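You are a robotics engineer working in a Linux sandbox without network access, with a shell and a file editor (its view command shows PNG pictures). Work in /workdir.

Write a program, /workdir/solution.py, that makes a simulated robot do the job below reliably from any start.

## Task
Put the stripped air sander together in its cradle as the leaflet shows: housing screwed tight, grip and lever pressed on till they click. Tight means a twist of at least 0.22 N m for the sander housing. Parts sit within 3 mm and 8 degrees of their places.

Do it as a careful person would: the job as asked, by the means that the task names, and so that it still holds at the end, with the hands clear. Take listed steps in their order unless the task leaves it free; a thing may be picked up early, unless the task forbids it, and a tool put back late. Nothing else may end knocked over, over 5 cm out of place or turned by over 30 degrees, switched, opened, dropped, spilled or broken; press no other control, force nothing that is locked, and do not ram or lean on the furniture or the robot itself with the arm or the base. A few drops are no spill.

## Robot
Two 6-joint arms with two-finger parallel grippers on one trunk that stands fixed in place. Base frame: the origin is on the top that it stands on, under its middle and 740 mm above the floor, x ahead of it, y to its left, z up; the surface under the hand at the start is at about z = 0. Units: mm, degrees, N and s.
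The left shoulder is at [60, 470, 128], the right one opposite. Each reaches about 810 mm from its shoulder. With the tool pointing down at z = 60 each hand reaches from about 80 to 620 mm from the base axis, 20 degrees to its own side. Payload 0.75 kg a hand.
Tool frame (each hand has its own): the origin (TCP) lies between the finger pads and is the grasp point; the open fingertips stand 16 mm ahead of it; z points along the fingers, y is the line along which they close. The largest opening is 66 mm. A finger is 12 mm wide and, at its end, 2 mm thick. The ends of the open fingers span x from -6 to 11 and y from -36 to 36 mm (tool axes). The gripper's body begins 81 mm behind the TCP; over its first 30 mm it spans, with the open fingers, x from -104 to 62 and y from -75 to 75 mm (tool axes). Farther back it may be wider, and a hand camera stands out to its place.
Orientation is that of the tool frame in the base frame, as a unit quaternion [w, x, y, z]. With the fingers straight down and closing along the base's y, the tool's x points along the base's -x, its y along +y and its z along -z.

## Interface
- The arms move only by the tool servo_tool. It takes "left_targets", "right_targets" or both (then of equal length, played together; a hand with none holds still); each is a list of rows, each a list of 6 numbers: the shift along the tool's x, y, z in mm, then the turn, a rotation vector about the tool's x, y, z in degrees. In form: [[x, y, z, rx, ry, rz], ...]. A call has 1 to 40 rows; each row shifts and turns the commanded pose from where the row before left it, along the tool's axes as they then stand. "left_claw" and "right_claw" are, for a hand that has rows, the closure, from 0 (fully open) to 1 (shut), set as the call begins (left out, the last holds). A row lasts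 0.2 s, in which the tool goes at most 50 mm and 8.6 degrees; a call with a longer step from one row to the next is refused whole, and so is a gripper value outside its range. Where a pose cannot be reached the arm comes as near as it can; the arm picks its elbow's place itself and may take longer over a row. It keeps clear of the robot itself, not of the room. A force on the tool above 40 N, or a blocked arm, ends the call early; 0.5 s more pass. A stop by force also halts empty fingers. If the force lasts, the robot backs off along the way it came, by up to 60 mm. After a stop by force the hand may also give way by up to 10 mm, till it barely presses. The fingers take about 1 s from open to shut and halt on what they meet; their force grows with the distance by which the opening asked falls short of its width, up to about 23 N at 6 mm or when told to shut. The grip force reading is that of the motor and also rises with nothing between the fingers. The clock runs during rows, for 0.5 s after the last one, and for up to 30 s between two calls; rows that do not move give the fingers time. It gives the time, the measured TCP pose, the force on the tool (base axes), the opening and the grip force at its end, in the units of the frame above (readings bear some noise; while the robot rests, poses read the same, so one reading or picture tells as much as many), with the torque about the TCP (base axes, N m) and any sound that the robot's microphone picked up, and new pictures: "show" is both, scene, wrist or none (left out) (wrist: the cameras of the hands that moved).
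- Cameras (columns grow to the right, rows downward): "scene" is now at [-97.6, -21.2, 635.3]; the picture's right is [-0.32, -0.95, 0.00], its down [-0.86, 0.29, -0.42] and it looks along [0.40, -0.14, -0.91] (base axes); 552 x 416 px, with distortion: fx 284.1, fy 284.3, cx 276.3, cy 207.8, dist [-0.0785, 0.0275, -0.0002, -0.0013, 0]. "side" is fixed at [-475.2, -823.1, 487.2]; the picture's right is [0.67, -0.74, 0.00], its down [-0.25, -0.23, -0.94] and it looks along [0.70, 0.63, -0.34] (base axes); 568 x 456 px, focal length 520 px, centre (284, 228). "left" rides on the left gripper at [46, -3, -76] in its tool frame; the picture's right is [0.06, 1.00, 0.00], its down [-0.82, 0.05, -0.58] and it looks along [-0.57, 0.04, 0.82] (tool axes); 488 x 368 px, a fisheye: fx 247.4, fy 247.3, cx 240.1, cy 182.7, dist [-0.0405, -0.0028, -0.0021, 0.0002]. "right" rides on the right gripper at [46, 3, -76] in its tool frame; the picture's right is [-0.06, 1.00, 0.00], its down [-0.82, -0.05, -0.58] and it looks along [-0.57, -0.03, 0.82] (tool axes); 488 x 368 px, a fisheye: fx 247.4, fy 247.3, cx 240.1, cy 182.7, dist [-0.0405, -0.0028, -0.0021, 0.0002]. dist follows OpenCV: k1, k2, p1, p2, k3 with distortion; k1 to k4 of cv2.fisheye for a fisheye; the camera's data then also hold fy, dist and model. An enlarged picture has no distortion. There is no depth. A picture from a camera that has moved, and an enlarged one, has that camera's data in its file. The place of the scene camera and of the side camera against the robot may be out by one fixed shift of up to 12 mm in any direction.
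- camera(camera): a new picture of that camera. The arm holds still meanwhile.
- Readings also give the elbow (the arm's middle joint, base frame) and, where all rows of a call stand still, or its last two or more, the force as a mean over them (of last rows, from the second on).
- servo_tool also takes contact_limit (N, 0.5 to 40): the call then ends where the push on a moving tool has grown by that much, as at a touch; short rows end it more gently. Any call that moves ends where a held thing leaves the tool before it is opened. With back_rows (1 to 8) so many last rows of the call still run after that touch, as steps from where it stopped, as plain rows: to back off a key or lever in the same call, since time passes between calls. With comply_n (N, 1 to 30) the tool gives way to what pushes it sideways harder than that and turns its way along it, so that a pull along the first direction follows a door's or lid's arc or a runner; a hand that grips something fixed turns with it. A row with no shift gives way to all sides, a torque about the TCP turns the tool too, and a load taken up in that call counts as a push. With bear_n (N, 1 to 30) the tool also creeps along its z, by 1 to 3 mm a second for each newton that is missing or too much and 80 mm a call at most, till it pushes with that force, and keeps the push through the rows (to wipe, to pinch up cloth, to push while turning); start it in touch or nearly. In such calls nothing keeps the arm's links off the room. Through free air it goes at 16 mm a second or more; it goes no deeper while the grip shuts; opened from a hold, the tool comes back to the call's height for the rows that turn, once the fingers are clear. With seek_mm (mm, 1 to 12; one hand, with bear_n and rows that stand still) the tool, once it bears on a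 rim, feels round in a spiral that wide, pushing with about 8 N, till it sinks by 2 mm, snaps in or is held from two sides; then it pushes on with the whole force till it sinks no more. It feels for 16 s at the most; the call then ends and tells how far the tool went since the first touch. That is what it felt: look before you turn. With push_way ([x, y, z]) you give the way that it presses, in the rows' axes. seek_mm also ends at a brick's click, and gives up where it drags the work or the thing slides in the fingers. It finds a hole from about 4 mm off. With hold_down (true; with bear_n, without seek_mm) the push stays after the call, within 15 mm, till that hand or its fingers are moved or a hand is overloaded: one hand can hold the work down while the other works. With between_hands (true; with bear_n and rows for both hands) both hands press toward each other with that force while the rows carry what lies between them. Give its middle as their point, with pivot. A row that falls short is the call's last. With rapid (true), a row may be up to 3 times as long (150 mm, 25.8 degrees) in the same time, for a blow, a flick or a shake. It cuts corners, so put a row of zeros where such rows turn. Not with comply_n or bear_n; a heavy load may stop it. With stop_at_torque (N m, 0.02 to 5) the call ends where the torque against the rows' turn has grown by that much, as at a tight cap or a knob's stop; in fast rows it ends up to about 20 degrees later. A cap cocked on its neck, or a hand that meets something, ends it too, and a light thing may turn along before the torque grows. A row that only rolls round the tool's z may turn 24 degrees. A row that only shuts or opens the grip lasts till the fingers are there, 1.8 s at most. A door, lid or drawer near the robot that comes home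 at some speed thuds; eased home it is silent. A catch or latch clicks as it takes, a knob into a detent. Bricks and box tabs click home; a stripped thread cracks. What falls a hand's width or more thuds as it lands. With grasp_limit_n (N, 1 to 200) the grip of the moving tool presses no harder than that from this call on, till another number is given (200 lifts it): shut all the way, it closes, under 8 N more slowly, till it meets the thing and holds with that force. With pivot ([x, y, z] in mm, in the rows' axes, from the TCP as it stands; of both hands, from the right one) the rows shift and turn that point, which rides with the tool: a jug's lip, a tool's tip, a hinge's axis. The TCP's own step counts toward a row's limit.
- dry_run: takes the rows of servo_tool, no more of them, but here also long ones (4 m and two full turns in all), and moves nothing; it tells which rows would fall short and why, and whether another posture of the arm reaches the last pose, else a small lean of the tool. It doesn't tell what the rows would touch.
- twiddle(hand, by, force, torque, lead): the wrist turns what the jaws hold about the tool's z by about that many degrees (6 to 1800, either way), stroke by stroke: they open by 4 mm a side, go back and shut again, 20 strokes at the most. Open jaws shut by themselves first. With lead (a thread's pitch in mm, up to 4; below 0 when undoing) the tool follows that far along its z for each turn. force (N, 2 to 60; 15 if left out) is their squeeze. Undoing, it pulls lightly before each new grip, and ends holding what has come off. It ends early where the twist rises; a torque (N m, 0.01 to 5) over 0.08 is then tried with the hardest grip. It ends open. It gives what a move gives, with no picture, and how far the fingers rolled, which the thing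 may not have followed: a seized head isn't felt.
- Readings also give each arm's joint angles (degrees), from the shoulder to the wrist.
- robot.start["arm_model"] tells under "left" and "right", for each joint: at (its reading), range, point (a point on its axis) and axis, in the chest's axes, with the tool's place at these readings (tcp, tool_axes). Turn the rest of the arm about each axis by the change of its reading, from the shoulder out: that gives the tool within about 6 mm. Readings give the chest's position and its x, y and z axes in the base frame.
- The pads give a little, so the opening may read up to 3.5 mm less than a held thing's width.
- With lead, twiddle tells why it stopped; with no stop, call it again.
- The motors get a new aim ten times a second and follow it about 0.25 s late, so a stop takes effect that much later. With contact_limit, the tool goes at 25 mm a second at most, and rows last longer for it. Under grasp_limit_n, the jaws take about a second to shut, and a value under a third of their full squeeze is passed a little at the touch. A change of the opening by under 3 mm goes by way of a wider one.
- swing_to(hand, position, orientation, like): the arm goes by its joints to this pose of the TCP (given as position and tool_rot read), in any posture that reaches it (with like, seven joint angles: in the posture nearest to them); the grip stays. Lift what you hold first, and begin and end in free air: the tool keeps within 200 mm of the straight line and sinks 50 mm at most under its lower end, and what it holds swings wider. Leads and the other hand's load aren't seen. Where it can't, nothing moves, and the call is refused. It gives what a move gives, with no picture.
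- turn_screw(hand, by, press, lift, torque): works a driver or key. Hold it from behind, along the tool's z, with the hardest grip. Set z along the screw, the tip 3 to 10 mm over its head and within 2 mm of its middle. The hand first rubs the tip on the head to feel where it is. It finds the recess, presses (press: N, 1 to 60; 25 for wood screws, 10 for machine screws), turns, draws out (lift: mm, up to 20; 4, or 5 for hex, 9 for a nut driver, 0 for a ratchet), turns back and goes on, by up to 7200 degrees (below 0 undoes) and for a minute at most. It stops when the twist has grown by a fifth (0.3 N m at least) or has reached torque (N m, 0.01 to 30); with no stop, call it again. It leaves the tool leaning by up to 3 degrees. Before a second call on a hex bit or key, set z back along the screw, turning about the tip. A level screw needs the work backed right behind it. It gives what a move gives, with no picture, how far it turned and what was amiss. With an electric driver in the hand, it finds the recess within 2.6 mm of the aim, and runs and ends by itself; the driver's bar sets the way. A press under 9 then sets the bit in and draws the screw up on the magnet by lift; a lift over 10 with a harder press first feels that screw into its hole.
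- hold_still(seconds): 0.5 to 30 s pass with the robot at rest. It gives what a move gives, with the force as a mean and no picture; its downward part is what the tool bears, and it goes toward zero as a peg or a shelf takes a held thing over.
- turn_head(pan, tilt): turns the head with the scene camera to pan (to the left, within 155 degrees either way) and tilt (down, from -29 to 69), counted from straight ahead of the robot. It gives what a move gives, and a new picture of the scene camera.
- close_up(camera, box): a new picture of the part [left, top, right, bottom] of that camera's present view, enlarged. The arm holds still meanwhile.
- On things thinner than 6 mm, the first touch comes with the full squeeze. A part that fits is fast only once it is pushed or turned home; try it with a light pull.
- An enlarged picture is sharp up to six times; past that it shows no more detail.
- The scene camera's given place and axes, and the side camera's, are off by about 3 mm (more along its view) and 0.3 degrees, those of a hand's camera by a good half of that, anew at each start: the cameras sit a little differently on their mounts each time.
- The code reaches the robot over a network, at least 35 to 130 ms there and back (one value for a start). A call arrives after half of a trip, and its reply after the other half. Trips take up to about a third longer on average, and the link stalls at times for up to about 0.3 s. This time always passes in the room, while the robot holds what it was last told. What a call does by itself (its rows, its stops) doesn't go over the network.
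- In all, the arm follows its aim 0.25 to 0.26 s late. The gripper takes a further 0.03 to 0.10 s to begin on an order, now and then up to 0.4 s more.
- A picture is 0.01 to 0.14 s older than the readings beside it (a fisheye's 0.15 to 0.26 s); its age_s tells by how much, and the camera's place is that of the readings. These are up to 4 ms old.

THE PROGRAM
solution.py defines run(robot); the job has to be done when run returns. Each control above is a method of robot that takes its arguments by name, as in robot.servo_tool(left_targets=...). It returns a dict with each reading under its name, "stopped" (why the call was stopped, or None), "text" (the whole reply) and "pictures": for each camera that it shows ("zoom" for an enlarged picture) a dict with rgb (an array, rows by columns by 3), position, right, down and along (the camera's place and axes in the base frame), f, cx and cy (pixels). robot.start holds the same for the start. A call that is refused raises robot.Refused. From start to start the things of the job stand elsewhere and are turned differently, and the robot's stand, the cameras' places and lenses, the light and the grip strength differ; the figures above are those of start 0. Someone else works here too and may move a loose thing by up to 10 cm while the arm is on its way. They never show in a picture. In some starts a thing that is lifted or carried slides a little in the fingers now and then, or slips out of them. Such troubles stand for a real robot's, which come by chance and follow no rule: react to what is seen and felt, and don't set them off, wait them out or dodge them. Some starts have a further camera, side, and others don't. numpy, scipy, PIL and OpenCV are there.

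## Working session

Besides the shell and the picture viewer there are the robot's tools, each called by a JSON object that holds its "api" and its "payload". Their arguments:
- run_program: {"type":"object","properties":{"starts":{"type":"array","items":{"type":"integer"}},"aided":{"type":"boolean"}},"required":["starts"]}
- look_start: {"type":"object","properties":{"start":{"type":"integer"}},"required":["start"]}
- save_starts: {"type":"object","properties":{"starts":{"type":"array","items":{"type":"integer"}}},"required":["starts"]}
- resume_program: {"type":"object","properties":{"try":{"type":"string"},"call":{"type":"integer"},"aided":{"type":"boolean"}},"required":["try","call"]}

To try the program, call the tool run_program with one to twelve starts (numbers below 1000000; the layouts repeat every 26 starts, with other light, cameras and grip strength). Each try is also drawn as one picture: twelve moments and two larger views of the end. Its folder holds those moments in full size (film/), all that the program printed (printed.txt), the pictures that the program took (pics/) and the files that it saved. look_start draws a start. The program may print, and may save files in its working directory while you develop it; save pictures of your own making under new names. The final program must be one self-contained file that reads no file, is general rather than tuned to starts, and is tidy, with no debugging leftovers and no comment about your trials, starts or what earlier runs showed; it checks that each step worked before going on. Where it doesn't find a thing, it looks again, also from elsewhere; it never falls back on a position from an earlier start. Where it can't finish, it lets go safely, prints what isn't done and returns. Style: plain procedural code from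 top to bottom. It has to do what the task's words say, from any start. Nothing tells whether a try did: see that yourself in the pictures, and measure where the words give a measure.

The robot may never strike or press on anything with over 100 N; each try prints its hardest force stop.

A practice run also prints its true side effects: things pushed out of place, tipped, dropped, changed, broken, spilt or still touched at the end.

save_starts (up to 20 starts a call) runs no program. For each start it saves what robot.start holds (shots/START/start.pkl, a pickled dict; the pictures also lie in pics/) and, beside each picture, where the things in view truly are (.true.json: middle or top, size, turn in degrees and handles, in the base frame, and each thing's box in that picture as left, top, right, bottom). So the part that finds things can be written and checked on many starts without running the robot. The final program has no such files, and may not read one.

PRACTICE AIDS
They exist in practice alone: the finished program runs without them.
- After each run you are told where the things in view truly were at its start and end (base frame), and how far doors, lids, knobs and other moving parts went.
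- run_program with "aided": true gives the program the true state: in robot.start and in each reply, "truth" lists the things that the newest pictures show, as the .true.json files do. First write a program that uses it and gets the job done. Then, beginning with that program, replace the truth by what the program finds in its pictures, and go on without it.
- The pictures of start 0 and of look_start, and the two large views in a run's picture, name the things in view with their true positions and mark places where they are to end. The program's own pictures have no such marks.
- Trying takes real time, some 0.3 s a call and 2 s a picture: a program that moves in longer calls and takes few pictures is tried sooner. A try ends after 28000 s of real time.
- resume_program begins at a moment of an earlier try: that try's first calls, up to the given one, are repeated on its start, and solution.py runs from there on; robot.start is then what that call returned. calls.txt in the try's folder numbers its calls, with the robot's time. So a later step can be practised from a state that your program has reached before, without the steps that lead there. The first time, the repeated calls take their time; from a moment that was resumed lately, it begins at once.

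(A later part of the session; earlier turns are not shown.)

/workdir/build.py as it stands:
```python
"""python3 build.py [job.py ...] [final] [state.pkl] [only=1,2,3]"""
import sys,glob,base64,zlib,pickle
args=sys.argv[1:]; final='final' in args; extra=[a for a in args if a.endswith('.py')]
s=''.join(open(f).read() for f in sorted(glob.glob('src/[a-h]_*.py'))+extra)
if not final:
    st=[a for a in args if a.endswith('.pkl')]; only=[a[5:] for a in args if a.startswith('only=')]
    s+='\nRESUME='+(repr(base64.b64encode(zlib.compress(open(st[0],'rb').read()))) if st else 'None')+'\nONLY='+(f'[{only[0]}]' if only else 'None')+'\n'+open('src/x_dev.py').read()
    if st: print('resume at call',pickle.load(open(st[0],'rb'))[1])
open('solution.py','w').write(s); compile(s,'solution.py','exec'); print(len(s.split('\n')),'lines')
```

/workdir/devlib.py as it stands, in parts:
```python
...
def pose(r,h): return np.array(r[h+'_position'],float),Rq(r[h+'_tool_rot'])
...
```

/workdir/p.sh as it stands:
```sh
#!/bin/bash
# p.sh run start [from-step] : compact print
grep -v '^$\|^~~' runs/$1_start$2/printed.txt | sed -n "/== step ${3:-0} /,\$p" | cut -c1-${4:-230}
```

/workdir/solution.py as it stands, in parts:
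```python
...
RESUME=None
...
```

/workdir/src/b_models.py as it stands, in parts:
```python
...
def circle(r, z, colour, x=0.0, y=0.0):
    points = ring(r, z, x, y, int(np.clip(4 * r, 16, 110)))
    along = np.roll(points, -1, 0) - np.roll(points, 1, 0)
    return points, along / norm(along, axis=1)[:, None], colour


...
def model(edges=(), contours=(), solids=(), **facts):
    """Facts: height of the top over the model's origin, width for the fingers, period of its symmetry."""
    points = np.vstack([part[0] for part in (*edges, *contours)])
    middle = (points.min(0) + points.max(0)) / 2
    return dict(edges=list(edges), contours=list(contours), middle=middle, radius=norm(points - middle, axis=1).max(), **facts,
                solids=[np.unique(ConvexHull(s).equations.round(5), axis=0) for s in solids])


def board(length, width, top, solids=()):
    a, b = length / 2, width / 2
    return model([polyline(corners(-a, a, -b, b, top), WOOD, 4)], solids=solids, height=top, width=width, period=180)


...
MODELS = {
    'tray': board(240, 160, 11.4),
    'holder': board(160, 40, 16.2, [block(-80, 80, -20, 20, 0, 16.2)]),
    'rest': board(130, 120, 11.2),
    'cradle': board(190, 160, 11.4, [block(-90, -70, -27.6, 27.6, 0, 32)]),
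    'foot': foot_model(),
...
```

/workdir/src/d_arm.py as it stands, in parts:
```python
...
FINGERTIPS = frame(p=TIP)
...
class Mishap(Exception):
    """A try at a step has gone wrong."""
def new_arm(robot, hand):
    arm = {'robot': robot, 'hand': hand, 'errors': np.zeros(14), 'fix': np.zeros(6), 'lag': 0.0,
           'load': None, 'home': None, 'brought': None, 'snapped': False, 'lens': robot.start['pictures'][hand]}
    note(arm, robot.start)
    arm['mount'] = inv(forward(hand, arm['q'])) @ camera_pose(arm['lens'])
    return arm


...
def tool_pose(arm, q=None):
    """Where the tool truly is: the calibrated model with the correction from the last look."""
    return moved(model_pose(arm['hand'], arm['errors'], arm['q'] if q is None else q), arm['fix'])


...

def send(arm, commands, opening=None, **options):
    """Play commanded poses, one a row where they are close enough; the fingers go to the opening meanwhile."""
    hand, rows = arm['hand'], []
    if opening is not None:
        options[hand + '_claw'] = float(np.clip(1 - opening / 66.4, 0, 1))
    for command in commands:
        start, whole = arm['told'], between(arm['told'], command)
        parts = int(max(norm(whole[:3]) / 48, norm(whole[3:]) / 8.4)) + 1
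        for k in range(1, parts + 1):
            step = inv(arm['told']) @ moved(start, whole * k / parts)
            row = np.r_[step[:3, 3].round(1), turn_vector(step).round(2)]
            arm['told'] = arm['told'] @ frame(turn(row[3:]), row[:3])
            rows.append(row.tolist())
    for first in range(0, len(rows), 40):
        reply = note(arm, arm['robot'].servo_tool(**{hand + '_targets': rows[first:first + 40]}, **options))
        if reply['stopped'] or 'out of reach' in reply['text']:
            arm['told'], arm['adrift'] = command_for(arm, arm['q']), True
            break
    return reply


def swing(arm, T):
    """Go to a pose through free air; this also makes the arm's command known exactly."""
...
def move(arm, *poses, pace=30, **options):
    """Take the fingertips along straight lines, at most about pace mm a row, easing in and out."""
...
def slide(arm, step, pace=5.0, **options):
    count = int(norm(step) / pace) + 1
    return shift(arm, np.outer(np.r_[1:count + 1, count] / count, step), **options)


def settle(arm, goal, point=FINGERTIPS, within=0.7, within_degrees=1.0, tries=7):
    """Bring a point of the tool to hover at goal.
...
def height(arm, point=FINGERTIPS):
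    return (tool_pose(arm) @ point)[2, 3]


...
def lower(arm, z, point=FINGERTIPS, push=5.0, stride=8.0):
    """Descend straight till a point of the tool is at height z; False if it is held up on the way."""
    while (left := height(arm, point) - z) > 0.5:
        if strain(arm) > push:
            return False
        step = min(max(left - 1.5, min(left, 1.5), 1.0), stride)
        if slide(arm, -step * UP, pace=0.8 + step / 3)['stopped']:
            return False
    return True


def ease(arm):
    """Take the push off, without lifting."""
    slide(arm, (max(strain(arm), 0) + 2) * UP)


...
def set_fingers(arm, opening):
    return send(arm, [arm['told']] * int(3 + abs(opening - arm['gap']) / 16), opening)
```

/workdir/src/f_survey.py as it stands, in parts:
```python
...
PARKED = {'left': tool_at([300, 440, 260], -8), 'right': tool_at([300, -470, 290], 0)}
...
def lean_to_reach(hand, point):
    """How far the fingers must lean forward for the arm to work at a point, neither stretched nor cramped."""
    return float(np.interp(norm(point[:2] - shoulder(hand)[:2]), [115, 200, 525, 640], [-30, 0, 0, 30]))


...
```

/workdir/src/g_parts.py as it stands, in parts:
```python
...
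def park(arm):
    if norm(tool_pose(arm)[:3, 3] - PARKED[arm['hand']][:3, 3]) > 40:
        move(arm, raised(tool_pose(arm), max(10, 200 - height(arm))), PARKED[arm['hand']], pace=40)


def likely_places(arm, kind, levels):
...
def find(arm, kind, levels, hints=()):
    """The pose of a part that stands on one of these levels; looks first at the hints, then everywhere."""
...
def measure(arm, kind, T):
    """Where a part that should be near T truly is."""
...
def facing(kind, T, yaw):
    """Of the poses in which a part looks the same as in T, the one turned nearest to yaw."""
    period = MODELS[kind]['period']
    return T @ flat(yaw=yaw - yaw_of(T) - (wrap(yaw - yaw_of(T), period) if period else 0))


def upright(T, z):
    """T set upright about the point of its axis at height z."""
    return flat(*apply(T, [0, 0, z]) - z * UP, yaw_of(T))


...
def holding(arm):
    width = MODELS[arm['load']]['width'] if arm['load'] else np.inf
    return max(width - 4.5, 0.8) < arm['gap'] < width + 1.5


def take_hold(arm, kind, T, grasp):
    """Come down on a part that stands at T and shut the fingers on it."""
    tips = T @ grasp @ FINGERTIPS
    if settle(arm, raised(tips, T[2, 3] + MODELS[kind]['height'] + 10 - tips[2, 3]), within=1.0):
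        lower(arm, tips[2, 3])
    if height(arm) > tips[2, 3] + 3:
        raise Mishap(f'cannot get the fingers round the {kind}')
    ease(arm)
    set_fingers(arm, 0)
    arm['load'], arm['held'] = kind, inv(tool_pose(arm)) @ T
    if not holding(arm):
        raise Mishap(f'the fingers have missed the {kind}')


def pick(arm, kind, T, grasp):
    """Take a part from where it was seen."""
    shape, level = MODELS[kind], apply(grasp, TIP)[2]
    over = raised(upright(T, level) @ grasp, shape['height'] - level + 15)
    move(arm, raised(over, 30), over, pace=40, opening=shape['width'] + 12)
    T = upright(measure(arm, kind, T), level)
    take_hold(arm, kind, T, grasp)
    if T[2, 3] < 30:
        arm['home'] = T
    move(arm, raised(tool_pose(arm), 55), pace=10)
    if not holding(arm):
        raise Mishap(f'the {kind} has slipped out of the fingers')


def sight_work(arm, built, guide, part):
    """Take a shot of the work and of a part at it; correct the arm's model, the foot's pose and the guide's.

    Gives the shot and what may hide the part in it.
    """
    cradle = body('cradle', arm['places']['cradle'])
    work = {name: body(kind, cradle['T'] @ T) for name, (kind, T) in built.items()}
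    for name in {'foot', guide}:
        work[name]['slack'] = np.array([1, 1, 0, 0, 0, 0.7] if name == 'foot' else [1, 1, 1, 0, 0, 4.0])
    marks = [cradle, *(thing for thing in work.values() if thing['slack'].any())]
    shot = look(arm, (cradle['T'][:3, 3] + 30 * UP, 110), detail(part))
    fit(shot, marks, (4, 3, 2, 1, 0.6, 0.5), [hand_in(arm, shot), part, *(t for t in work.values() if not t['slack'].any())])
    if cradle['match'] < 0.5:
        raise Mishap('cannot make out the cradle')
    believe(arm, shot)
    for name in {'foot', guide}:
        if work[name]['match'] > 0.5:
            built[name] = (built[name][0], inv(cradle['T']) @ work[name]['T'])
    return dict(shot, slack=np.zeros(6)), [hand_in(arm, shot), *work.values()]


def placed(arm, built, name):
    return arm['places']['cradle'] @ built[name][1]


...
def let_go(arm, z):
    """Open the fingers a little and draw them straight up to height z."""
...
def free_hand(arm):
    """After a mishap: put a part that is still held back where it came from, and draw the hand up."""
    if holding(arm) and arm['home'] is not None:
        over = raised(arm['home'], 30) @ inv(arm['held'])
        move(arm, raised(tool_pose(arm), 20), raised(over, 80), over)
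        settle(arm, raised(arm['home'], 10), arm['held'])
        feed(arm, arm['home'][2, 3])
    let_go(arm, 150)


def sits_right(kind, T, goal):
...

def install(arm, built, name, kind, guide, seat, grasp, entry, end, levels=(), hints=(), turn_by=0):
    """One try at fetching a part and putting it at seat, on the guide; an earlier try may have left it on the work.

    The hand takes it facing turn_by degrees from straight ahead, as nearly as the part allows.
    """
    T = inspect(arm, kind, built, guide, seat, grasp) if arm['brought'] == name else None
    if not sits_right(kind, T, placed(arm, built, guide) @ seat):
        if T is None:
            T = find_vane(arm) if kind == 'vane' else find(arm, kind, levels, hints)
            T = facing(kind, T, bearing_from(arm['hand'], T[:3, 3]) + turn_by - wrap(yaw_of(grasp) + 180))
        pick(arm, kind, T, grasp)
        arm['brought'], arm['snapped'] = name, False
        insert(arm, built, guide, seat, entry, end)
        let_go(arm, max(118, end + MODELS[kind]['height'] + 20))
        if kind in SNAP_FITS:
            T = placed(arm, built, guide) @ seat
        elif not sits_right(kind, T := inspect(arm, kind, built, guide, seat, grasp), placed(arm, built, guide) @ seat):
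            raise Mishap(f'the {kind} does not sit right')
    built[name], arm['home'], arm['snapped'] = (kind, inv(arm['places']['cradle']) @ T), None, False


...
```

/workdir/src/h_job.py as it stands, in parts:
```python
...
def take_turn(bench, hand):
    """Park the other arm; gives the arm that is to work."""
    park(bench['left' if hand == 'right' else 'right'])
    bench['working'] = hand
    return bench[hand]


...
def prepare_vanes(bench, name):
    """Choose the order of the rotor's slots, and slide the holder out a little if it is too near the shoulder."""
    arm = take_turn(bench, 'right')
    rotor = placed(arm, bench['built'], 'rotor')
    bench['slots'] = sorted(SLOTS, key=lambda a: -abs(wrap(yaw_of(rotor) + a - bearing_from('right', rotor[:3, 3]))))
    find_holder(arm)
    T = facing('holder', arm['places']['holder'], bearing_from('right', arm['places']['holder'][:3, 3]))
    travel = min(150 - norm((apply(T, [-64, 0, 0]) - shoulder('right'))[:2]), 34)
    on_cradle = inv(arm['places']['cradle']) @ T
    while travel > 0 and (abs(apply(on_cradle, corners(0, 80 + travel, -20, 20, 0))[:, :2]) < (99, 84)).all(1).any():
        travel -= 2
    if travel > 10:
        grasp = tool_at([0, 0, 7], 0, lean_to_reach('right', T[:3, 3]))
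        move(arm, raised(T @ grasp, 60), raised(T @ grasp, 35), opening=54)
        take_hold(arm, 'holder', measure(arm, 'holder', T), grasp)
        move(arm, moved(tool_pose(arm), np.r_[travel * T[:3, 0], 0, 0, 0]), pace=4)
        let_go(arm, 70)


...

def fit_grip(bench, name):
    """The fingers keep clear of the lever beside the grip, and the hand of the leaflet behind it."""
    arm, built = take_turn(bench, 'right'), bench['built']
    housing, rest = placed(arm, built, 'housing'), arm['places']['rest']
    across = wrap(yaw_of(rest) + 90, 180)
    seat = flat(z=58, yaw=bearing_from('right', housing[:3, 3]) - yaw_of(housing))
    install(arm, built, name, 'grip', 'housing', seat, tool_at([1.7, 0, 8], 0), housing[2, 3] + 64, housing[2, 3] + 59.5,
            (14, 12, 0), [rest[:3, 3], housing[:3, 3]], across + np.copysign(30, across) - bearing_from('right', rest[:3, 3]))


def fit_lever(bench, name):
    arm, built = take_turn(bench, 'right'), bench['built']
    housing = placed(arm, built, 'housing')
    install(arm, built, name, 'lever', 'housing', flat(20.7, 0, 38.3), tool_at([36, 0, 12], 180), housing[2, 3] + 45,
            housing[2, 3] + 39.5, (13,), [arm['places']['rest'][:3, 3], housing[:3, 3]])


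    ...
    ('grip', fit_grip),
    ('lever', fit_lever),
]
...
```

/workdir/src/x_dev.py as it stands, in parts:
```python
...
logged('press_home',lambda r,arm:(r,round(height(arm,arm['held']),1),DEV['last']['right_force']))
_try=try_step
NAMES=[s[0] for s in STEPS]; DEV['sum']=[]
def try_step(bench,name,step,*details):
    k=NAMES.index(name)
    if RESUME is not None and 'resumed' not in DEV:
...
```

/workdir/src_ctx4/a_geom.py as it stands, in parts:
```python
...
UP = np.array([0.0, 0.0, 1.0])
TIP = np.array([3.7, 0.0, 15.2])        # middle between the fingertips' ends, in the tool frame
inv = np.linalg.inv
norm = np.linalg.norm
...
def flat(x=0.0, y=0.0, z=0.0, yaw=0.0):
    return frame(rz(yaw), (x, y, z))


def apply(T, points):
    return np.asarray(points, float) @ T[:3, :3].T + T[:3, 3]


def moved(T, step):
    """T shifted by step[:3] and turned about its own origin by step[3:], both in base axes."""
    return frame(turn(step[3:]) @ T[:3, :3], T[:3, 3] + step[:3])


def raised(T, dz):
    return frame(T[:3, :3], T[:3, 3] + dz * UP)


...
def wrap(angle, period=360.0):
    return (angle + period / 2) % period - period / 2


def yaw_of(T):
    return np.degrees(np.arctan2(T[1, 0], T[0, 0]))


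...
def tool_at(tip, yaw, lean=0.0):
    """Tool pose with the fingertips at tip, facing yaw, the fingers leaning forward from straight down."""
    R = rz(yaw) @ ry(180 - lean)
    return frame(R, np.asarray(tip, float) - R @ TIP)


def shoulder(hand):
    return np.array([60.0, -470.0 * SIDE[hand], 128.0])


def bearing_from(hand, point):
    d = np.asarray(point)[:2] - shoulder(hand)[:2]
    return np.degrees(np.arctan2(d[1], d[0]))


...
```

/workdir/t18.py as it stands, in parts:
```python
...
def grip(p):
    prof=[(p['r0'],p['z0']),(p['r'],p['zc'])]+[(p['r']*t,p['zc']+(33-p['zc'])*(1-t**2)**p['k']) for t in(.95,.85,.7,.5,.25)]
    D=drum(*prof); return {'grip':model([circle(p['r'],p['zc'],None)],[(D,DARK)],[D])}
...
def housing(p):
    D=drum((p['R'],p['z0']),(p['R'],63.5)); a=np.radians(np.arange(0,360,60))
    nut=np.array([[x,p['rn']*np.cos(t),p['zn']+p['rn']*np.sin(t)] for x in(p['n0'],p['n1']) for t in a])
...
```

View /workdir/tmp/a.png

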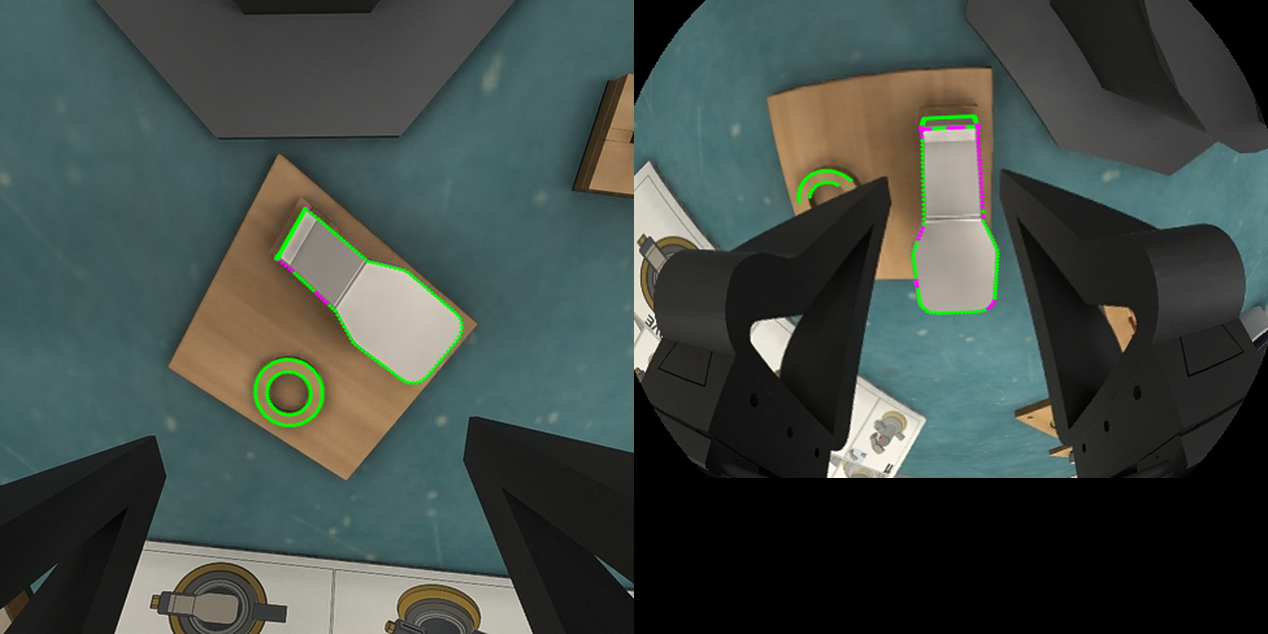

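```bash
cd /workdir && cp -r src src_ctx5 && python3 - <<'E'
import re
def sub(f,a,b):
    s=open(f).read(); assert s.count(a)==1,(f,a,s.count(a)); open(f,'w').write(s.replace(a,b))
sub('src/b_models.py',"""    'cradle': board(190""","""    'collar': model([circle(19.6, 6, None), circle(12.7, 6, None)], height=7, width=40, period=0),
    'cradle': board(190""")
sub('src/d_arm.py',"""def send(arm, commands, opening=None, **options):""","""def cut_short(reply):
    return bool(reply['stopped']) or 'out of reach' in reply['text']


def send(arm, commands, opening=None, **options):""")
sub('src/d_arm.py',"""        if reply['stopped'] or 'out of reach' in reply['text']:
""","""        if cut_short(reply):
""")
sub('src/d_arm.py',"""        if slide(arm, -step * UP, pace=0.8 + step / 3)['stopped']:""","""        if cut_short(slide(arm, -step * UP, pace=0.8 + step / 3)):""")
sub('src/g_parts.py',"""        move(arm, raised(tool_pose(arm), max(10, 200 - height(arm))), PARKED[arm['hand']], pace=40)
""","""        move(arm, raised(tool_pose(arm), max(10, 200 - height(arm))), PARKED[arm['hand']], pace=40)
        swing(arm, PARKED[arm['hand']])
""")
s=open('src/g_parts.py').read()
a=s.index('def take_hold('); b=s.index('def sight_work(')
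s=s[:a]+'''def take_hold(arm, kind, T, grasp):
    """Come down on a part that stands at T and shut the fingers on it."""
    tips = T @ grasp @ FINGERTIPS
    if settle(arm, raised(tips, T[2, 3] + MODELS[kind]['height'] + 10 - tips[2, 3]), within=1.0):
        lower(arm, tips[2, 3])
    if height(arm) > tips[2, 3] + 3:
        raise Mishap(f'cannot get the fingers round the {kind}')
    ease(arm)
    set_fingers(arm, 0)
    arm['load'], arm['held'] = kind, inv(tool_pose(arm)) @ T
    if not holding(arm):
        raise Mishap(f'the fingers have missed the {kind}')


def reach_for(arm, kind, T, grasp):
    """Go to a thing that was seen at T, measure it from close by and take hold of it; gives its pose."""
    shape, level = MODELS[kind], apply(grasp, TIP)[2]
    over = raised(upright(T, level) @ grasp, shape['height'] - level + 15)
    move(arm, raised(over, 30), over, pace=40, opening=shape['width'] + 12)
    T = upright(measure(arm, kind, T), level)
    take_hold(arm, kind, T, grasp)
    return T


def drag(arm, kind, T, grasp, step):
    reach_for(arm, kind, T, grasp)
    move(arm, moved(tool_pose(arm), np.r_[step, 0, 0, 0]), pace=4)
    let_go(arm, 80)


def pick(arm, kind, T, grasp):
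    T = reach_for(arm, kind, T, grasp)
    if T[2, 3] < 30:
        arm['home'] = T
    move(arm, raised(tool_pose(arm), 55), pace=10)
    if not holding(arm):
        raise Mishap(f'the {kind} has slipped out of the fingers')


'''+s[b:]
open('src/g_parts.py','w').write(s)
sub('src/g_parts.py',"""came from, and draw the hand up.""","""came from, and withdraw the arm.""")
sub('src/g_parts.py',"""    let_go(arm, 150)
""","""    let_go(arm, 150)
    park(arm)
""")
sub('src/h_job.py',"""        grasp = tool_at([0, 0, 7], 0, lean_to_reach('right', T[:3, 3]))
        move(arm, raised(T @ grasp, 60), raised(T @ grasp, 35), opening=54)
        take_hold(arm, 'holder', measure(arm, 'holder', T), grasp)
        move(arm, moved(tool_pose(arm), np.r_[travel * T[:3, 0], 0, 0, 0]), pace=4)
        let_go(arm, 70)
""","""        drag(arm, 'holder', T, tool_at([0, 0, 7], 0, lean_to_reach('right', T[:3, 3])), travel * T[:3, 0])
""")
s=open('src/h_job.py').read()
a=s.index('def fit_grip('); b=s.index('def fit_lever(')
s=s[:a]+'''def find_lever(arm):
    """The lever's pose, and the way that a hand has to face beside it."""
    T = find(arm, 'lever', (13,), [arm['places']['rest'][:3, 3]])
    return T, wrap(yaw_of(T) + 90, 180)


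def fit_grip(bench, name):
    """The fingers keep clear of the lever beside the grip, and the hand of the leaflet behind it."""
    arm, built = take_turn(bench, 'right'), bench['built']
    housing, (lever, across) = placed(arm, built, 'housing'), find_lever(arm)
    seat = flat(z=58, yaw=bearing_from('right', housing[:3, 3]) - yaw_of(housing))
    install(arm, built, name, 'grip', 'housing', seat, tool_at([1.7, 0, 8], 0), housing[2, 3] + 64, housing[2, 3] + 59.5,
            (14, 12, 0), [lever[:3, 3], housing[:3, 3]], across + np.copysign(30, across) - bearing_from('right', lever[:3, 3]))


def prepare_lever(bench, name):
    """If the lever is too near the shoulder, slide its rest out a little by the collar that bore the grip."""
    arm = take_turn(bench, 'right')
    lever, across = find_lever(arm)
    out = (apply(lever, [36, 0, 0]) - shoulder('right')) * [1, 1, 0]
    if norm(out) < 176:
        collar = facing('collar', find(arm, 'collar', (11.2,), [lever[:3, 3]]), across)
        drag(arm, 'collar', collar, tool_at([0, 0, 2], 0), out / norm(out) * min(188 - norm(out), 36))


'''+s[b:]
s=s.replace("""    ('lever', fit_lever),""","""    ('lever rest', prepare_lever),
    ('lever', fit_lever),""")
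open('src/h_job.py','w').write(s)
E
python3 build.py runs/030_start4/state_15.pkl
```

```text
resume at call 198
1386 lines
```

```bash
cd /workdir && cat > ed.py <<'E'
def sub(f,a,b):
    f='/workdir/src/'+f; s=open(f).read(); assert s.count(a)==1,(f,a,s.count(a)); open(f,'w').write(s.replace(a,b))
def redo(f,start,end,new):
    f='/workdir/src/'+f; s=open(f).read(); a=s.index(start); b=s.index(end,a+1) if end else len(s); open(f,'w').write(s[:a]+new+s[b:])
E
python3 - <<'E'
from ed import *
sub('g_parts.py',"hints=(), turn_by=0):","hints=(), yaw=None):")
sub('g_parts.py',"The hand takes it facing turn_by degrees from straight ahead, as nearly as the part allows.","The hand takes it facing yaw, or else straight ahead, as nearly as the part allows.")
sub('g_parts.py',"bearing_from(arm['hand'], T[:3, 3]) + turn_by - wrap(","(bearing_from(arm['hand'], T[:3, 3]) if yaw is None else yaw) - wrap(")
sub('h_job.py',"across + np.copysign(30, across) - bearing_from('right', lever[:3, 3]))","across + np.copysign(30, across))")
E
python3 build.py runs/030_start4/state_15.pkl
```

```text
resume at call 198
1386 lines
```

{"api": "resume_program", "payload": {"try": "runs/030_start4", "call": 198}}

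```text
start 4: the program ran to its end; ended at 328 s after 0 calls; force stops 0; side effects: none; picture: runs/032_start4/film.png
truly, at the start (base frame, mm): ball bearing middle [284.0, 137.0, 22.0], turned -80.0 degrees; ball bearing middle [270.0, 216.0, 22.0], turned -80.0 degrees; bronze end plate middle [256.0, 295.0, 23.0], turned -50.0 degrees; motor cylinder middle [349.0, 230.0, 29.0], turned -55.0 degrees; slotted rotor middle [363.0, 151.0, 29.0], turned -70.0 degrees; bronze end plate middle [335.0, 309.0, 23.0], turned -120.0 degrees; rotor vane middle [178.0, -194.0, 21.0], turned -96.0 degrees; rotor vane middle [175.0, -226.0, 21.0], turned -96.0 degrees; rotor vane middle [171.0, -258.0, 21.0], turned -96.0 degrees; rotor vane middle [168.0, -290.0, 21.0], turned -96.0 degrees; rotor vane middle [165.0, -321.0, 21.0], turned -96.0 degrees; sander housing middle [313.0, -280.0, 32.0], turned -84.0 degrees; palm grip middle [280.0, -482.0, 24.0], turned -125.0 degrees; paddle lever middle [224.0, -443.0, 36.0], turned -125.0 degrees; vane holder middle [171.0, -258.0, 9.0], turned -96.0 degrees; leaflet middle [513.0, -427.0, 133.0], turned -98.0 degrees
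truly, at the end (base frame, mm): ball bearing middle [284.0, 137.0, 22.0], turned -80.0 degrees; ball bearing middle [270.0, 216.0, 22.0], turned -80.0 degrees; bronze end plate middle [256.0, 295.0, 23.0], turned -50.0 degrees; motor cylinder middle [349.0, 230.0, 29.0], turned -55.0 degrees; slotted rotor middle [363.0, 151.0, 29.0], turned -70.0 degrees; bronze end plate middle [335.0, 309.0, 23.0], turned -120.0 degrees; sander housing middle [269.0, -79.0, 72.0], turned -90.0 degrees; palm grip middle [280.0, -482.0, 24.0], turned -125.0 degrees; paddle lever middle [224.0, -443.0, 36.0], turned -125.0 degrees; sander foot middle [269.0, -38.0, 47.0], turned -91.0 degrees; vane holder middle [171.0, -258.0, 9.0], turned -96.0 degrees; motor parts board middle [310.0, 223.0, 9.0], turned -80.0 degrees; lever rest middle [255.0, -465.0, 28.0], turned -125.0 degrees; leaflet middle [513.0, -427.0, 133.0], turned -98.0 degrees
                                                                                                                                                                                                                                                                                                                                                                                                                                                                                                                                                                                                                                                                                                                                                                                                                                                                                                                                                                                                                                                                                                                                                                                                                                                                                                                                                                                                                                                                                                               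                                             
real 0 | FAILED KeyError('left') [('new_arm', 493)]
```

```bash
cd /workdir && python3 - <<'E'
from ed import *
sub('x_dev.py',"_try=try_step\n","_try=try_step\nif RESUME is not None:\n    def new_arm(robot,hand): return {'robot':robot}\n")
E
python3 build.py runs/030_start4/state_15.pkl
```

```text
resume at call 198
1388 lines
```

{"api": "resume_program", "payload": {"try": "runs/030_start4", "call": 198}}

```text
start 4: the program ran to its end; ended at 453 s after 87 calls; force stops 0; side effects: none; picture: runs/033_start4/film.png
truly, at the start (base frame, mm): ball bearing middle [284.0, 137.0, 22.0], turned -80.0 degrees; ball bearing middle [270.0, 216.0, 22.0], turned -80.0 degrees; bronze end plate middle [256.0, 295.0, 23.0], turned -50.0 degrees; motor cylinder middle [349.0, 230.0, 29.0], turned -55.0 degrees; slotted rotor middle [363.0, 151.0, 29.0], turned -70.0 degrees; bronze end plate middle [335.0, 309.0, 23.0], turned -120.0 degrees; rotor vane middle [178.0, -194.0, 21.0], turned -96.0 degrees; rotor vane middle [175.0, -226.0, 21.0], turned -96.0 degrees; rotor vane middle [171.0, -258.0, 21.0], turned -96.0 degrees; rotor vane middle [168.0, -290.0, 21.0], turned -96.0 degrees; rotor vane middle [165.0, -321.0, 21.0], turned -96.0 degrees; sander housing middle [313.0, -280.0, 32.0], turned -84.0 degrees; palm grip middle [280.0, -482.0, 24.0], turned -125.0 degrees; paddle lever middle [224.0, -443.0, 36.0], turned -125.0 degrees; vane holder middle [171.0, -258.0, 9.0], turned -96.0 degrees; leaflet middle [513.0, -427.0, 133.0], turned -98.0 degrees
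truly, at the end (base frame, mm): ball bearing middle [284.0, 137.0, 22.0], turned -80.0 degrees; ball bearing middle [270.0, 216.0, 22.0], turned -80.0 degrees; bronze end plate middle [256.0, 295.0, 23.0], turned -50.0 degrees; motor cylinder middle [349.0, 230.0, 29.0], turned -55.0 degrees; slotted rotor middle [363.0, 151.0, 29.0], turned -70.0 degrees; bronze end plate middle [335.0, 309.0, 23.0], turned -120.0 degrees; rotor vane middle [178.0, -194.0, 21.0], turned -96.0 degrees; rotor vane middle [175.0, -226.0, 21.0], turned -96.0 degrees; rotor vane middle [171.0, -258.0, 21.0], turned -96.0 degrees; rotor vane middle [168.0, -290.0, 21.0], turned -96.0 degrees; rotor vane middle [165.0, -321.0, 21.0], turned -96.0 degrees; sander housing middle [269.0, -79.0, 72.0], turned -90.0 degrees; palm grip middle [269.0, -51.0, 108.0], turned 5.0 degrees; paddle lever middle [269.0, -71.0, 100.0], turned -90.0 degrees; lever rest middle [288.0, -467.0, 28.0], turned -126.0 degrees; leaflet middle [513.0, -427.0, 133.0], turned -98.0 degrees
er m0.85/197 [-0.33 -1.43  0.6   0.    0.   -0.02]
   settle c259 True [ 0.9 -0.5  4. ] [-0.2 -0.1  0.1]
   lower to 25.6 c267 True [ 0.6 -0.6 40. ] [ 0.9 -0.7 33. ] [ 0.5 -1.  25. ] [ 1.9 -1.  17.1] [ 1.5 -1.4  8.2] [ 0.7 -1.4  1.6] [ 1.1 -1.4  0.5] [ 0.4 -1.6 -0.8] [-0.1 -0.1  0.5] F [1.2, 1.4, 1.8]
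   take_hold c269 23.0
   [f011_housing c274] [-1.01  0.1  -0.02  0.13  0.13  0.02] cradle m1.00/84  foot m0.92/36 [0.12 0.22 0.   0.   0.   0.  ] housing m0.43/99 [ 0.01  1.56  0.13  0.   -0.   -2.49]
   [f012_lever c274]  lever m0.79/183 [-0.32 -1.    0.58 -0.99  0.01  0.26]
   check_held c274 (array([-33.75,  -0.22,  25.48]), array([-0.01, -0.  , -1.  ]), 23.0)
   settle c275 True [-0.   0.3  2.5] [0.  0.1 0.3]
   <servo_tool c280> | heard: snap
   lower to 79.4 c280 True [0.  0.  7.6] [0.4 0.2 6.2] [ 0.3 -0.2  2. ] [ 0.6 -0.1  1. ] [ 0.4 -0.2  0. ] [-0.   0.2  0.2] F [-1.3, -0.5, 1.8]
   press_home c280 (True, np.float64(79.5), [-1.3, -0.5, 1.8])
The sander is assembled.
                                                                                                                                                                                                                                                                                                                                                                                                                                                                                                                                                                                                                                                                                                                                                                                                                                                                                                                                                                                                                                                                                                                                                                                                                                                                                                                                                                                                                                                                                                                                                            
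real 163 |
```

```bash
cd /workdir && for s in 0 2 4; do ./p.sh 030 $s 13 200 | grep -E 'roll|inspect|==|wiggle' | sed 's/np.float64//g; s/array//g; s/   roll c[0-9]* //' | tr '\n' ' ' | cut -c1-2600; echo; echo; done; python3 build.py
```

```text
== step 13 at call 39 t 48.9    inspect c95 ('housing', ([ 0.06, -0.13,  0.02, -0.23, -0.14, -0.07]), ([44.02, -0.07])) == step 14 at call 95 t 116.7    inspect c99 ('housing', ([-0.15,  0.09,  0.2 ,  0.18, -0.1 , -1.03]), ([44.23, -1.1 ])) ((134.6), 0.11)    inspect c117 ('housing', ([ 0.35, -0.58,  0.23,  0.33,  0.11,  0.58]), ([42.93, 95.28])) ((134.4), 0.12)    inspect c135 ('housing', ([ 0.31, -0.31, -0.03,  0.08, -0.38,  1.15]), ([  41.85, -169.24])) ((134.8), 0.05)    inspect c154 ('housing', ([ 0.88, -0.43,  0.45,  0.23, -0.51, -0.34]), ([ 40.89, -76.06])) ((134.3), 0.21)    inspect c172 ('housing', ([-0.23, -0.32, -0.06,  0.38,  0.12, -0.11]), ([39.76, 19.03])) ((-117.4), -0.42) ((-116.3), 0.2) ((-114.0), 0.39) ((-111.7), 0.46) ((-109.1), 0.52) ((-106.2), 0.45) ((-103.9), 0.55) ((-101.4), 0.63)    inspect c196 ('housing', ([ 2.43, -0.41, -0.07,  0.2 ,  0.41,  8.14]), ([39.49, -1.21])) == step 15 at call 196 t 324.5 == step 16 at call 226 t 367.8 


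== step 13 at call 39 t 46.4    inspect c96 ('housing', ([ 0.07, -0.19,  0.55, -0.21,  0.05,  0.21]), ([44.55,  0.21])) == step 14 at call 96 t 113.2    inspect c100 ('housing', ([ 0.23,  0.44, -0.11,  0.35, -0.35, -0.15]), ([44.44,  0.07])) ((134.4), 0.14)    inspect c118 ('housing', ([ 0.76,  0.85, -0.45,  0.37, -0.56,  0.64]), ([43.35, 94.4 ])) ((134.4), 0.1)    inspect c136 ('housing', ([ 0.92, -0.43, -0.04, -0.11, -0.28,  0.5 ]), ([  42.17, -172.24])) ((134.7), 0.11)    inspect c154 ('housing', ([ 1.43,  0.41,  0.12,  0.33, -0.82, -0.12]), ([ 41.24, -79.47])) ((133.3), -0.36) ((134.3), 0.25) ((136.3), 0.39) ((139.4), 0.42) ((141.7), 0.48) ((144.4), 0.48)    inspect c175 ('housing', ([ 1.24, -0.65,  0.22,  0.19,  0.22,  0.35]), ([40.05,  4.46])) == step 15 at call 175 t 285.5 == step 16 at call 206 t 328.4 


== step 13 at call 39 t 47.6    inspect c98 ('housing', ([-0.01, -0.16,  0.49, -0.15,  0.09,  0.57]), ([44.49,  0.57])) == step 14 at call 98 t 121.1    inspect c102 ('housing', ([ 0.18,  0.33, -0.05,  0.29, -0.4 , -0.56]), ([44.44,  0.01])) ((134.3), 0.08)    inspect c120 ('housing', ([1.11, 0.01, 0.27, 0.21, 0.04, 0.84]), ([43.43, 97.99])) ((134.2), 0.16)    inspect c139 ('housing', ([ 0.12, -0.11,  0.21,  0.09,  0.02,  0.65]), ([  42.27, -165.72])) ((134.1), 0.12)    inspect c157 ('housing', ([ 1.01, -0.3 ,  0.5 ,  0.38, -0.41, -0.19]), ([ 41.59, -68.95])) ((134.4), 0.12)    inspect c175 ('housing', ([ 0.42,  0.06, -0.1 ,  0.45,  0.14,  0.61]), ([39.99, 27.96])) ((-115.1), -0.33) ((-113.8), 0.15) ((-111.8), 0.42) ((-109.1), 0.45) ((-106.7), 0.5) ((-104.1), 0.47) ((-101.2), 0.57) ((-99.3), 0.99)    inspect c198 ('housing', ([-0.35, -0.48,  0.16,  0.04,  0.66,  1.57]), ([39.97, -0.47])) == step 15 at call 198 t 327.6 == step 16 at call 226 t 370.3 


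1388 lines
```

{"api": "run_program", "payload": {"starts": [0,1,2,3,5,6,7,8,9,10,11,12]}}

```text
start 0: the program ran to its end; ended at 933 s after 666 calls; force stops 0; side effects: none; picture: runs/034_start0/film.png
truly, at the start (base frame, mm): ball bearing middle [185.0, 88.0, 22.0], turned -105.0 degrees; ball bearing middle [205.0, 165.0, 22.0], turned -105.0 degrees; bronze end plate middle [226.0, 242.0, 23.0], turned -75.0 degrees; motor cylinder middle [283.0, 145.0, 29.0], turned -80.0 degrees; slotted rotor middle [262.0, 67.0, 29.0], turned -95.0 degrees; bronze end plate middle [303.0, 222.0, 23.0], turned -145.0 degrees; rotor vane middle [94.0, -171.0, 21.0], turned -122.0 degrees; sander housing middle [336.0, -309.0, 32.0], turned -68.0 degrees; palm grip middle [340.0, -458.0, 24.0], turned -84.0 degrees; paddle lever middle [272.0, -464.0, 36.0], turned -84.0 degrees; lever rest middle [310.0, -461.0, 28.0], turned -84.0 degrees; leaflet middle [550.0, -410.0, 133.0], turned -100.0 degrees; sander foot middle [220.0, -87.0, 47.0], turned -90.0 degrees; vane holder middle [60.0, -225.0, 9.0], turned -122.0 degrees
truly, at the end (base frame, mm): ball bearing middle [219.0, -101.0, 48.0], turned -107.0 degrees; ball bearing middle [219.0, -101.0, 88.0], turned -114.0 degrees; bronze end plate middle [219.0, -101.0, 53.0], turned -91.0 degrees; motor cylinder middle [219.0, -101.0, 68.0], turned -91.0 degrees; slotted rotor middle [219.0, -101.0, 68.0], turned -89.0 degrees; bronze end plate middle [219.0, -101.0, 84.0], turned -91.0 degrees; sander housing middle [219.0, -129.0, 72.0], turned -91.0 degrees; palm grip middle [219.0, -101.0, 108.0], turned -52.0 degrees; paddle lever middle [219.0, -121.0, 100.0], turned -90.0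 degrees; lever rest middle [309.0, -461.0, 28.0], turned -85.0 degrees; leaflet middle [550.0, -410.0, 133.0], turned -100.0 degrees; motor parts board middle [244.0, 155.0, 9.0], turned -105.0 degrees
 [ 0.1 -0.   0.2]
   lower to 24.2 c643 True [-0.5 -0.2 40.2] [ 0.  -0.4 31.8] [-0.4 -0.4 24.5] [-0.1 -0.5 17.1] [ 0.6 -0.8  8.8] [ 0.3 -0.7  1.4] [ 0.8 -0.8  0.6] [ 0.7 -0.6 -0.8] [ 0.1 -0.2  0.1] F [0.6, 0.0, 1.4]
   take_hold c645 23.3
   [f133_housing c650] [-0.46  0.18  0.55  0.09 -0.   -0.04] cradle m1.00/84  foot m0.97/34 [0.09 0.19 0.   0.   0.   0.  ] housing m0.26/102 [ 0.24  0.3   0.06 -0.    0.   -0.03]
   [f134_lever c650]  lever m0.77/195 [-0.99 -0.43  0.84 -1.57  0.48 -0.84]
   check_held c650 (array([-32.18,  -0.37,  25.85]), array([-0.03,  0.  , -1.  ]), 23.3)
   settle c653 True [-0.3 -0.7  3.7] [ 1.   0.5 -0. ] [-0.5  0.2  1.5] [0.  0.1 0.3]
   <servo_tool c658> | heard: snap
   lower to 78.7 c661 False [-0.7 -0.6  7.4] [-0.5 -0.5  3.6] [0.  0.1 1.6] [0.1 0.4 1.5] [-0.3  0.1  0.8] [-0.2  0.2  0.8] [-0.2  0.3  0.8] [-0.1  0.5  0.7] [0.3 0.  0.1] F [-0.5, -0.2, 12.4]
   press_home c661 (True, np.float64(79.4), [-0.5, -0.2, 12.4])
The sander is assembled.
                                                                                                                                                                                                                                                                                                                                                                                                                                                                                                                                                                                                                                                                                                                                                                                                                                                                                                                                                                                                                                                                                                                                                                                                                                                           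                                                                                                                                                                                                                                                                                                 
real 1566 |

start 1: the program ran to its end; ended at 795 s after 556 calls; force stops 0; side effects: none; picture: runs/034_start1/film.png
truly, at the start (base frame, mm): ball bearing middle [279.0, 74.0, 22.0], turned -77.0 degrees; ball bearing middle [262.0, 152.0, 22.0], turned -77.0 degrees; bronze end plate middle [244.0, 230.0, 23.0], turned -47.0 degrees; motor cylinder middle [340.0, 170.0, 29.0], turned -52.0 degrees; slotted rotor middle [357.0, 92.0, 29.0], turned -67.0 degrees; bronze end plate middle [322.0, 248.0, 23.0], turned -117.0 degrees; rotor vane middle [93.0, -295.0, 21.0], turned -86.0 degrees; rotor vane middle [96.0, -327.0, 21.0], turned -86.0 degrees; rotor vane middle [98.0, -359.0, 21.0], turned -86.0 degrees; sander housing middle [358.0, -322.0, 32.0], turned -59.0 degrees; palm grip middle [304.0, -483.0, 24.0], turned -88.0 degrees; paddle lever middle [236.0, -484.0, 36.0], turned -88.0 degrees; lever rest middle [274.0, -484.0, 28.0], turned -88.0 degrees; leaflet middle [593.0, -390.0, 133.0], turned -104.0 degrees; motor parts board middle [301.0, 161.0, 9.0], turned -77.0 degrees; vane holder middle [93.0, -295.0, 9.0], turned -86.0 degrees
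truly, at the end (base frame, mm): ball bearing middle [279.0, 75.0, 22.0], turned -77.0 degrees; ball bearing middle [270.0, -101.0, 48.0], turned -90.0 degrees; bronze end plate middle [270.0, -101.0, 53.0], turned -90.0 degrees; motor cylinder middle [269.0, -101.0, 68.0], turned -90.0 degrees; slotted rotor middle [270.0, -101.0, 68.0], turned -76.0 degrees; bronze end plate middle [322.0, 248.0, 23.0], turned -117.0 degrees; rotor vane middle [266.0, -113.0, 68.0], turned -112.0 degrees; rotor vane middle [279.0, -109.0, 68.0], turned 140.0 degrees; rotor vane middle [257.0, -88.0, 80.0], turned 81.0 degrees; rotor vane middle [258.0, -101.0, 68.0], turned -1.0 degrees; rotor vane middle [281.0, -94.0, 68.0], turned -151.0 degrees; sander housing middle [358.0, -322.0, 32.0], turned -59.0 degrees; palm grip middle [304.0, -483.0, 24.0], turned -88.0 degrees; paddle lever middle [236.0, -484.0, 36.0], turned -88.0 degrees; lever rest middle [274.0, -484.0, 28.0], turned -88.0 degrees; leaflet middle [593.0, -390.0, 133.0], turned -104.0 degrees
1.16 -0.    0.    0.    0.07]
   [f271_vane c543]  vane m0.05/80 [ 0.04 -0.35  0.    0.    0.    0.02]
vane 5: cannot find a vane
   [f272_holder c551]  holder m0.90/100 [-0.06  0.46  0.    0.    0.   -0.32]
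   [f273_vane c551]  vane m0.18/76 [-1.45  1.3   0.01  0.    0.   -0.36]
   [f274_vane c551]  vane m0.07/76 [ 0.98  0.67  0.    0.    0.   -0.31]
   [f275_vane c551]  vane m0.04/76 [-0.21  2.13  0.01  0.    0.   -0.09]
   [f276_vane c551]  vane m0.05/76 [ 0.13 -1.29 -0.    0.    0.    0.05]
   [f277_vane c551]  vane m0.05/76 [-0.04  0.41  0.    0.    0.    0.09]
vane 5: cannot find a vane
Not done: vane 5, upper plate, upper bearing, housing, tightening the housing, grip, lever rest, lever
                                                                                                                                                                                                                                                                                                                                                                                                                                                                                                                                                                                                                                                                                                                                                                                                                                                                                                                                                                                                                                                                                                                                                                                                                                                                                                                                                                                                                                                                                                                                                            
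real 1287 | vane 3 c372: the vane does not go in | vane 3 c432: the vane does not sit right | vane 5 c511: cannot find a vane | vane 5 c519: cannot find a vane | vane 5 c527: cannot find a vane | vane 5 c535: cannot find a vane | vane 5 c543: cannot find a vane | vane 5 c551: cannot find a vane

start 2: the program ran to its end; ended at 906 s after 661 calls; force stops 0; side effects: none; picture: runs/034_start2/film.png
truly, at the start (base frame, mm): ball bearing middle [243.0, 101.0, 22.0], turned -101.0 degrees; ball bearing middle [258.0, 180.0, 22.0], turned -101.0 degrees; bronze end plate middle [273.0, 258.0, 23.0], turned -71.0 degrees; motor cylinder middle [337.0, 165.0, 29.0], turned -76.0 degrees; slotted rotor middle [322.0, 86.0, 29.0], turned -91.0 degrees; bronze end plate middle [352.0, 243.0, 23.0], turned -141.0 degrees; rotor vane middle [210.0, -234.0, 21.0], turned -99.0 degrees; rotor vane middle [205.0, -266.0, 21.0], turned -99.0 degrees; rotor vane middle [201.0, -298.0, 21.0], turned -99.0 degrees; rotor vane middle [196.0, -329.0, 21.0], turned -99.0 degrees; rotor vane middle [191.0, -361.0, 21.0], turned -99.0 degrees; sander housing middle [397.0, -249.0, 32.0], turned -112.0 degrees; palm grip middle [404.0, -448.0, 24.0], turned -78.0 degrees; paddle lever middle [338.0, -461.0, 36.0], turned -78.0 degrees; lever rest middle [375.0, -454.0, 28.0], turned -78.0 degrees; leaflet middle [583.0, -495.0, 133.0], turned -83.0 degrees
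truly, at the end (base frame, mm): ball bearing middle [269.0, -101.0, 88.0], turned -107.0 degrees; ball bearing middle [269.0, -101.0, 48.0], turned -116.0 degrees; bronze end plate middle [269.0, -101.0, 53.0], turned -91.0 degrees; motor cylinder middle [269.0, -101.0, 68.0], turned -88.0 degrees; slotted rotor middle [270.0, -101.0, 68.0], turned -92.0 degrees; bronze end plate middle [269.0, -101.0, 84.0], turned -90.0 degrees; sander housing middle [272.0, -129.0, 72.0], turned -85.0 degrees; palm grip middle [269.0, -101.0, 108.0], turned -59.0 degrees; paddle lever middle [271.0, -121.0, 100.0], turned -85.0 degrees; lever rest middle [374.0, -454.0, 28.0], turned -78.0 degrees; leaflet middle [583.0, -495.0, 133.0], turned -83.0 degrees; vane holder middle [200.0, -298.0, 9.0], turned -99.0 degrees; motor parts board middle [297.0, 172.0, 9.0], turned -101.0 degrees
0.    0.2 ]
   settle c637 True [0.3 0.3 2.7] [-0.2 -0.2  0.1]
   lower to 25.4 c644 True [ 1.1  0.4 39.7] [ 0.   0.2 31.2] [-0.3  0.2 24.2] [-0.2  0.3 15.7] [-0.3  0.1  8.3] [-0.7  0.1  1.5] [-0.8  0.1  0.3] [-0.2 -0.1  0. ] F [0.3, 0.3, 2.2]
   take_hold c646 23.2
   [f187_housing c651] [ 0.16  0.26  0.38  0.04 -0.08  0.07] cradle m1.00/86  foot m0.95/38 [-0.03  0.33  0.    0.    0.    0.  ] housing m0.32/103 [ 0.22  0.18  0.09 -0.   -0.   -0.09]
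   [f188_lever c651]  lever m0.85/197 [-0.89 -0.17  0.74 -0.85 -0.23 -0.86]
   check_held c651 (array([-31.32,  -0.65,  26.95]), array([-0.02, -0.  , -1.  ]), 23.2)
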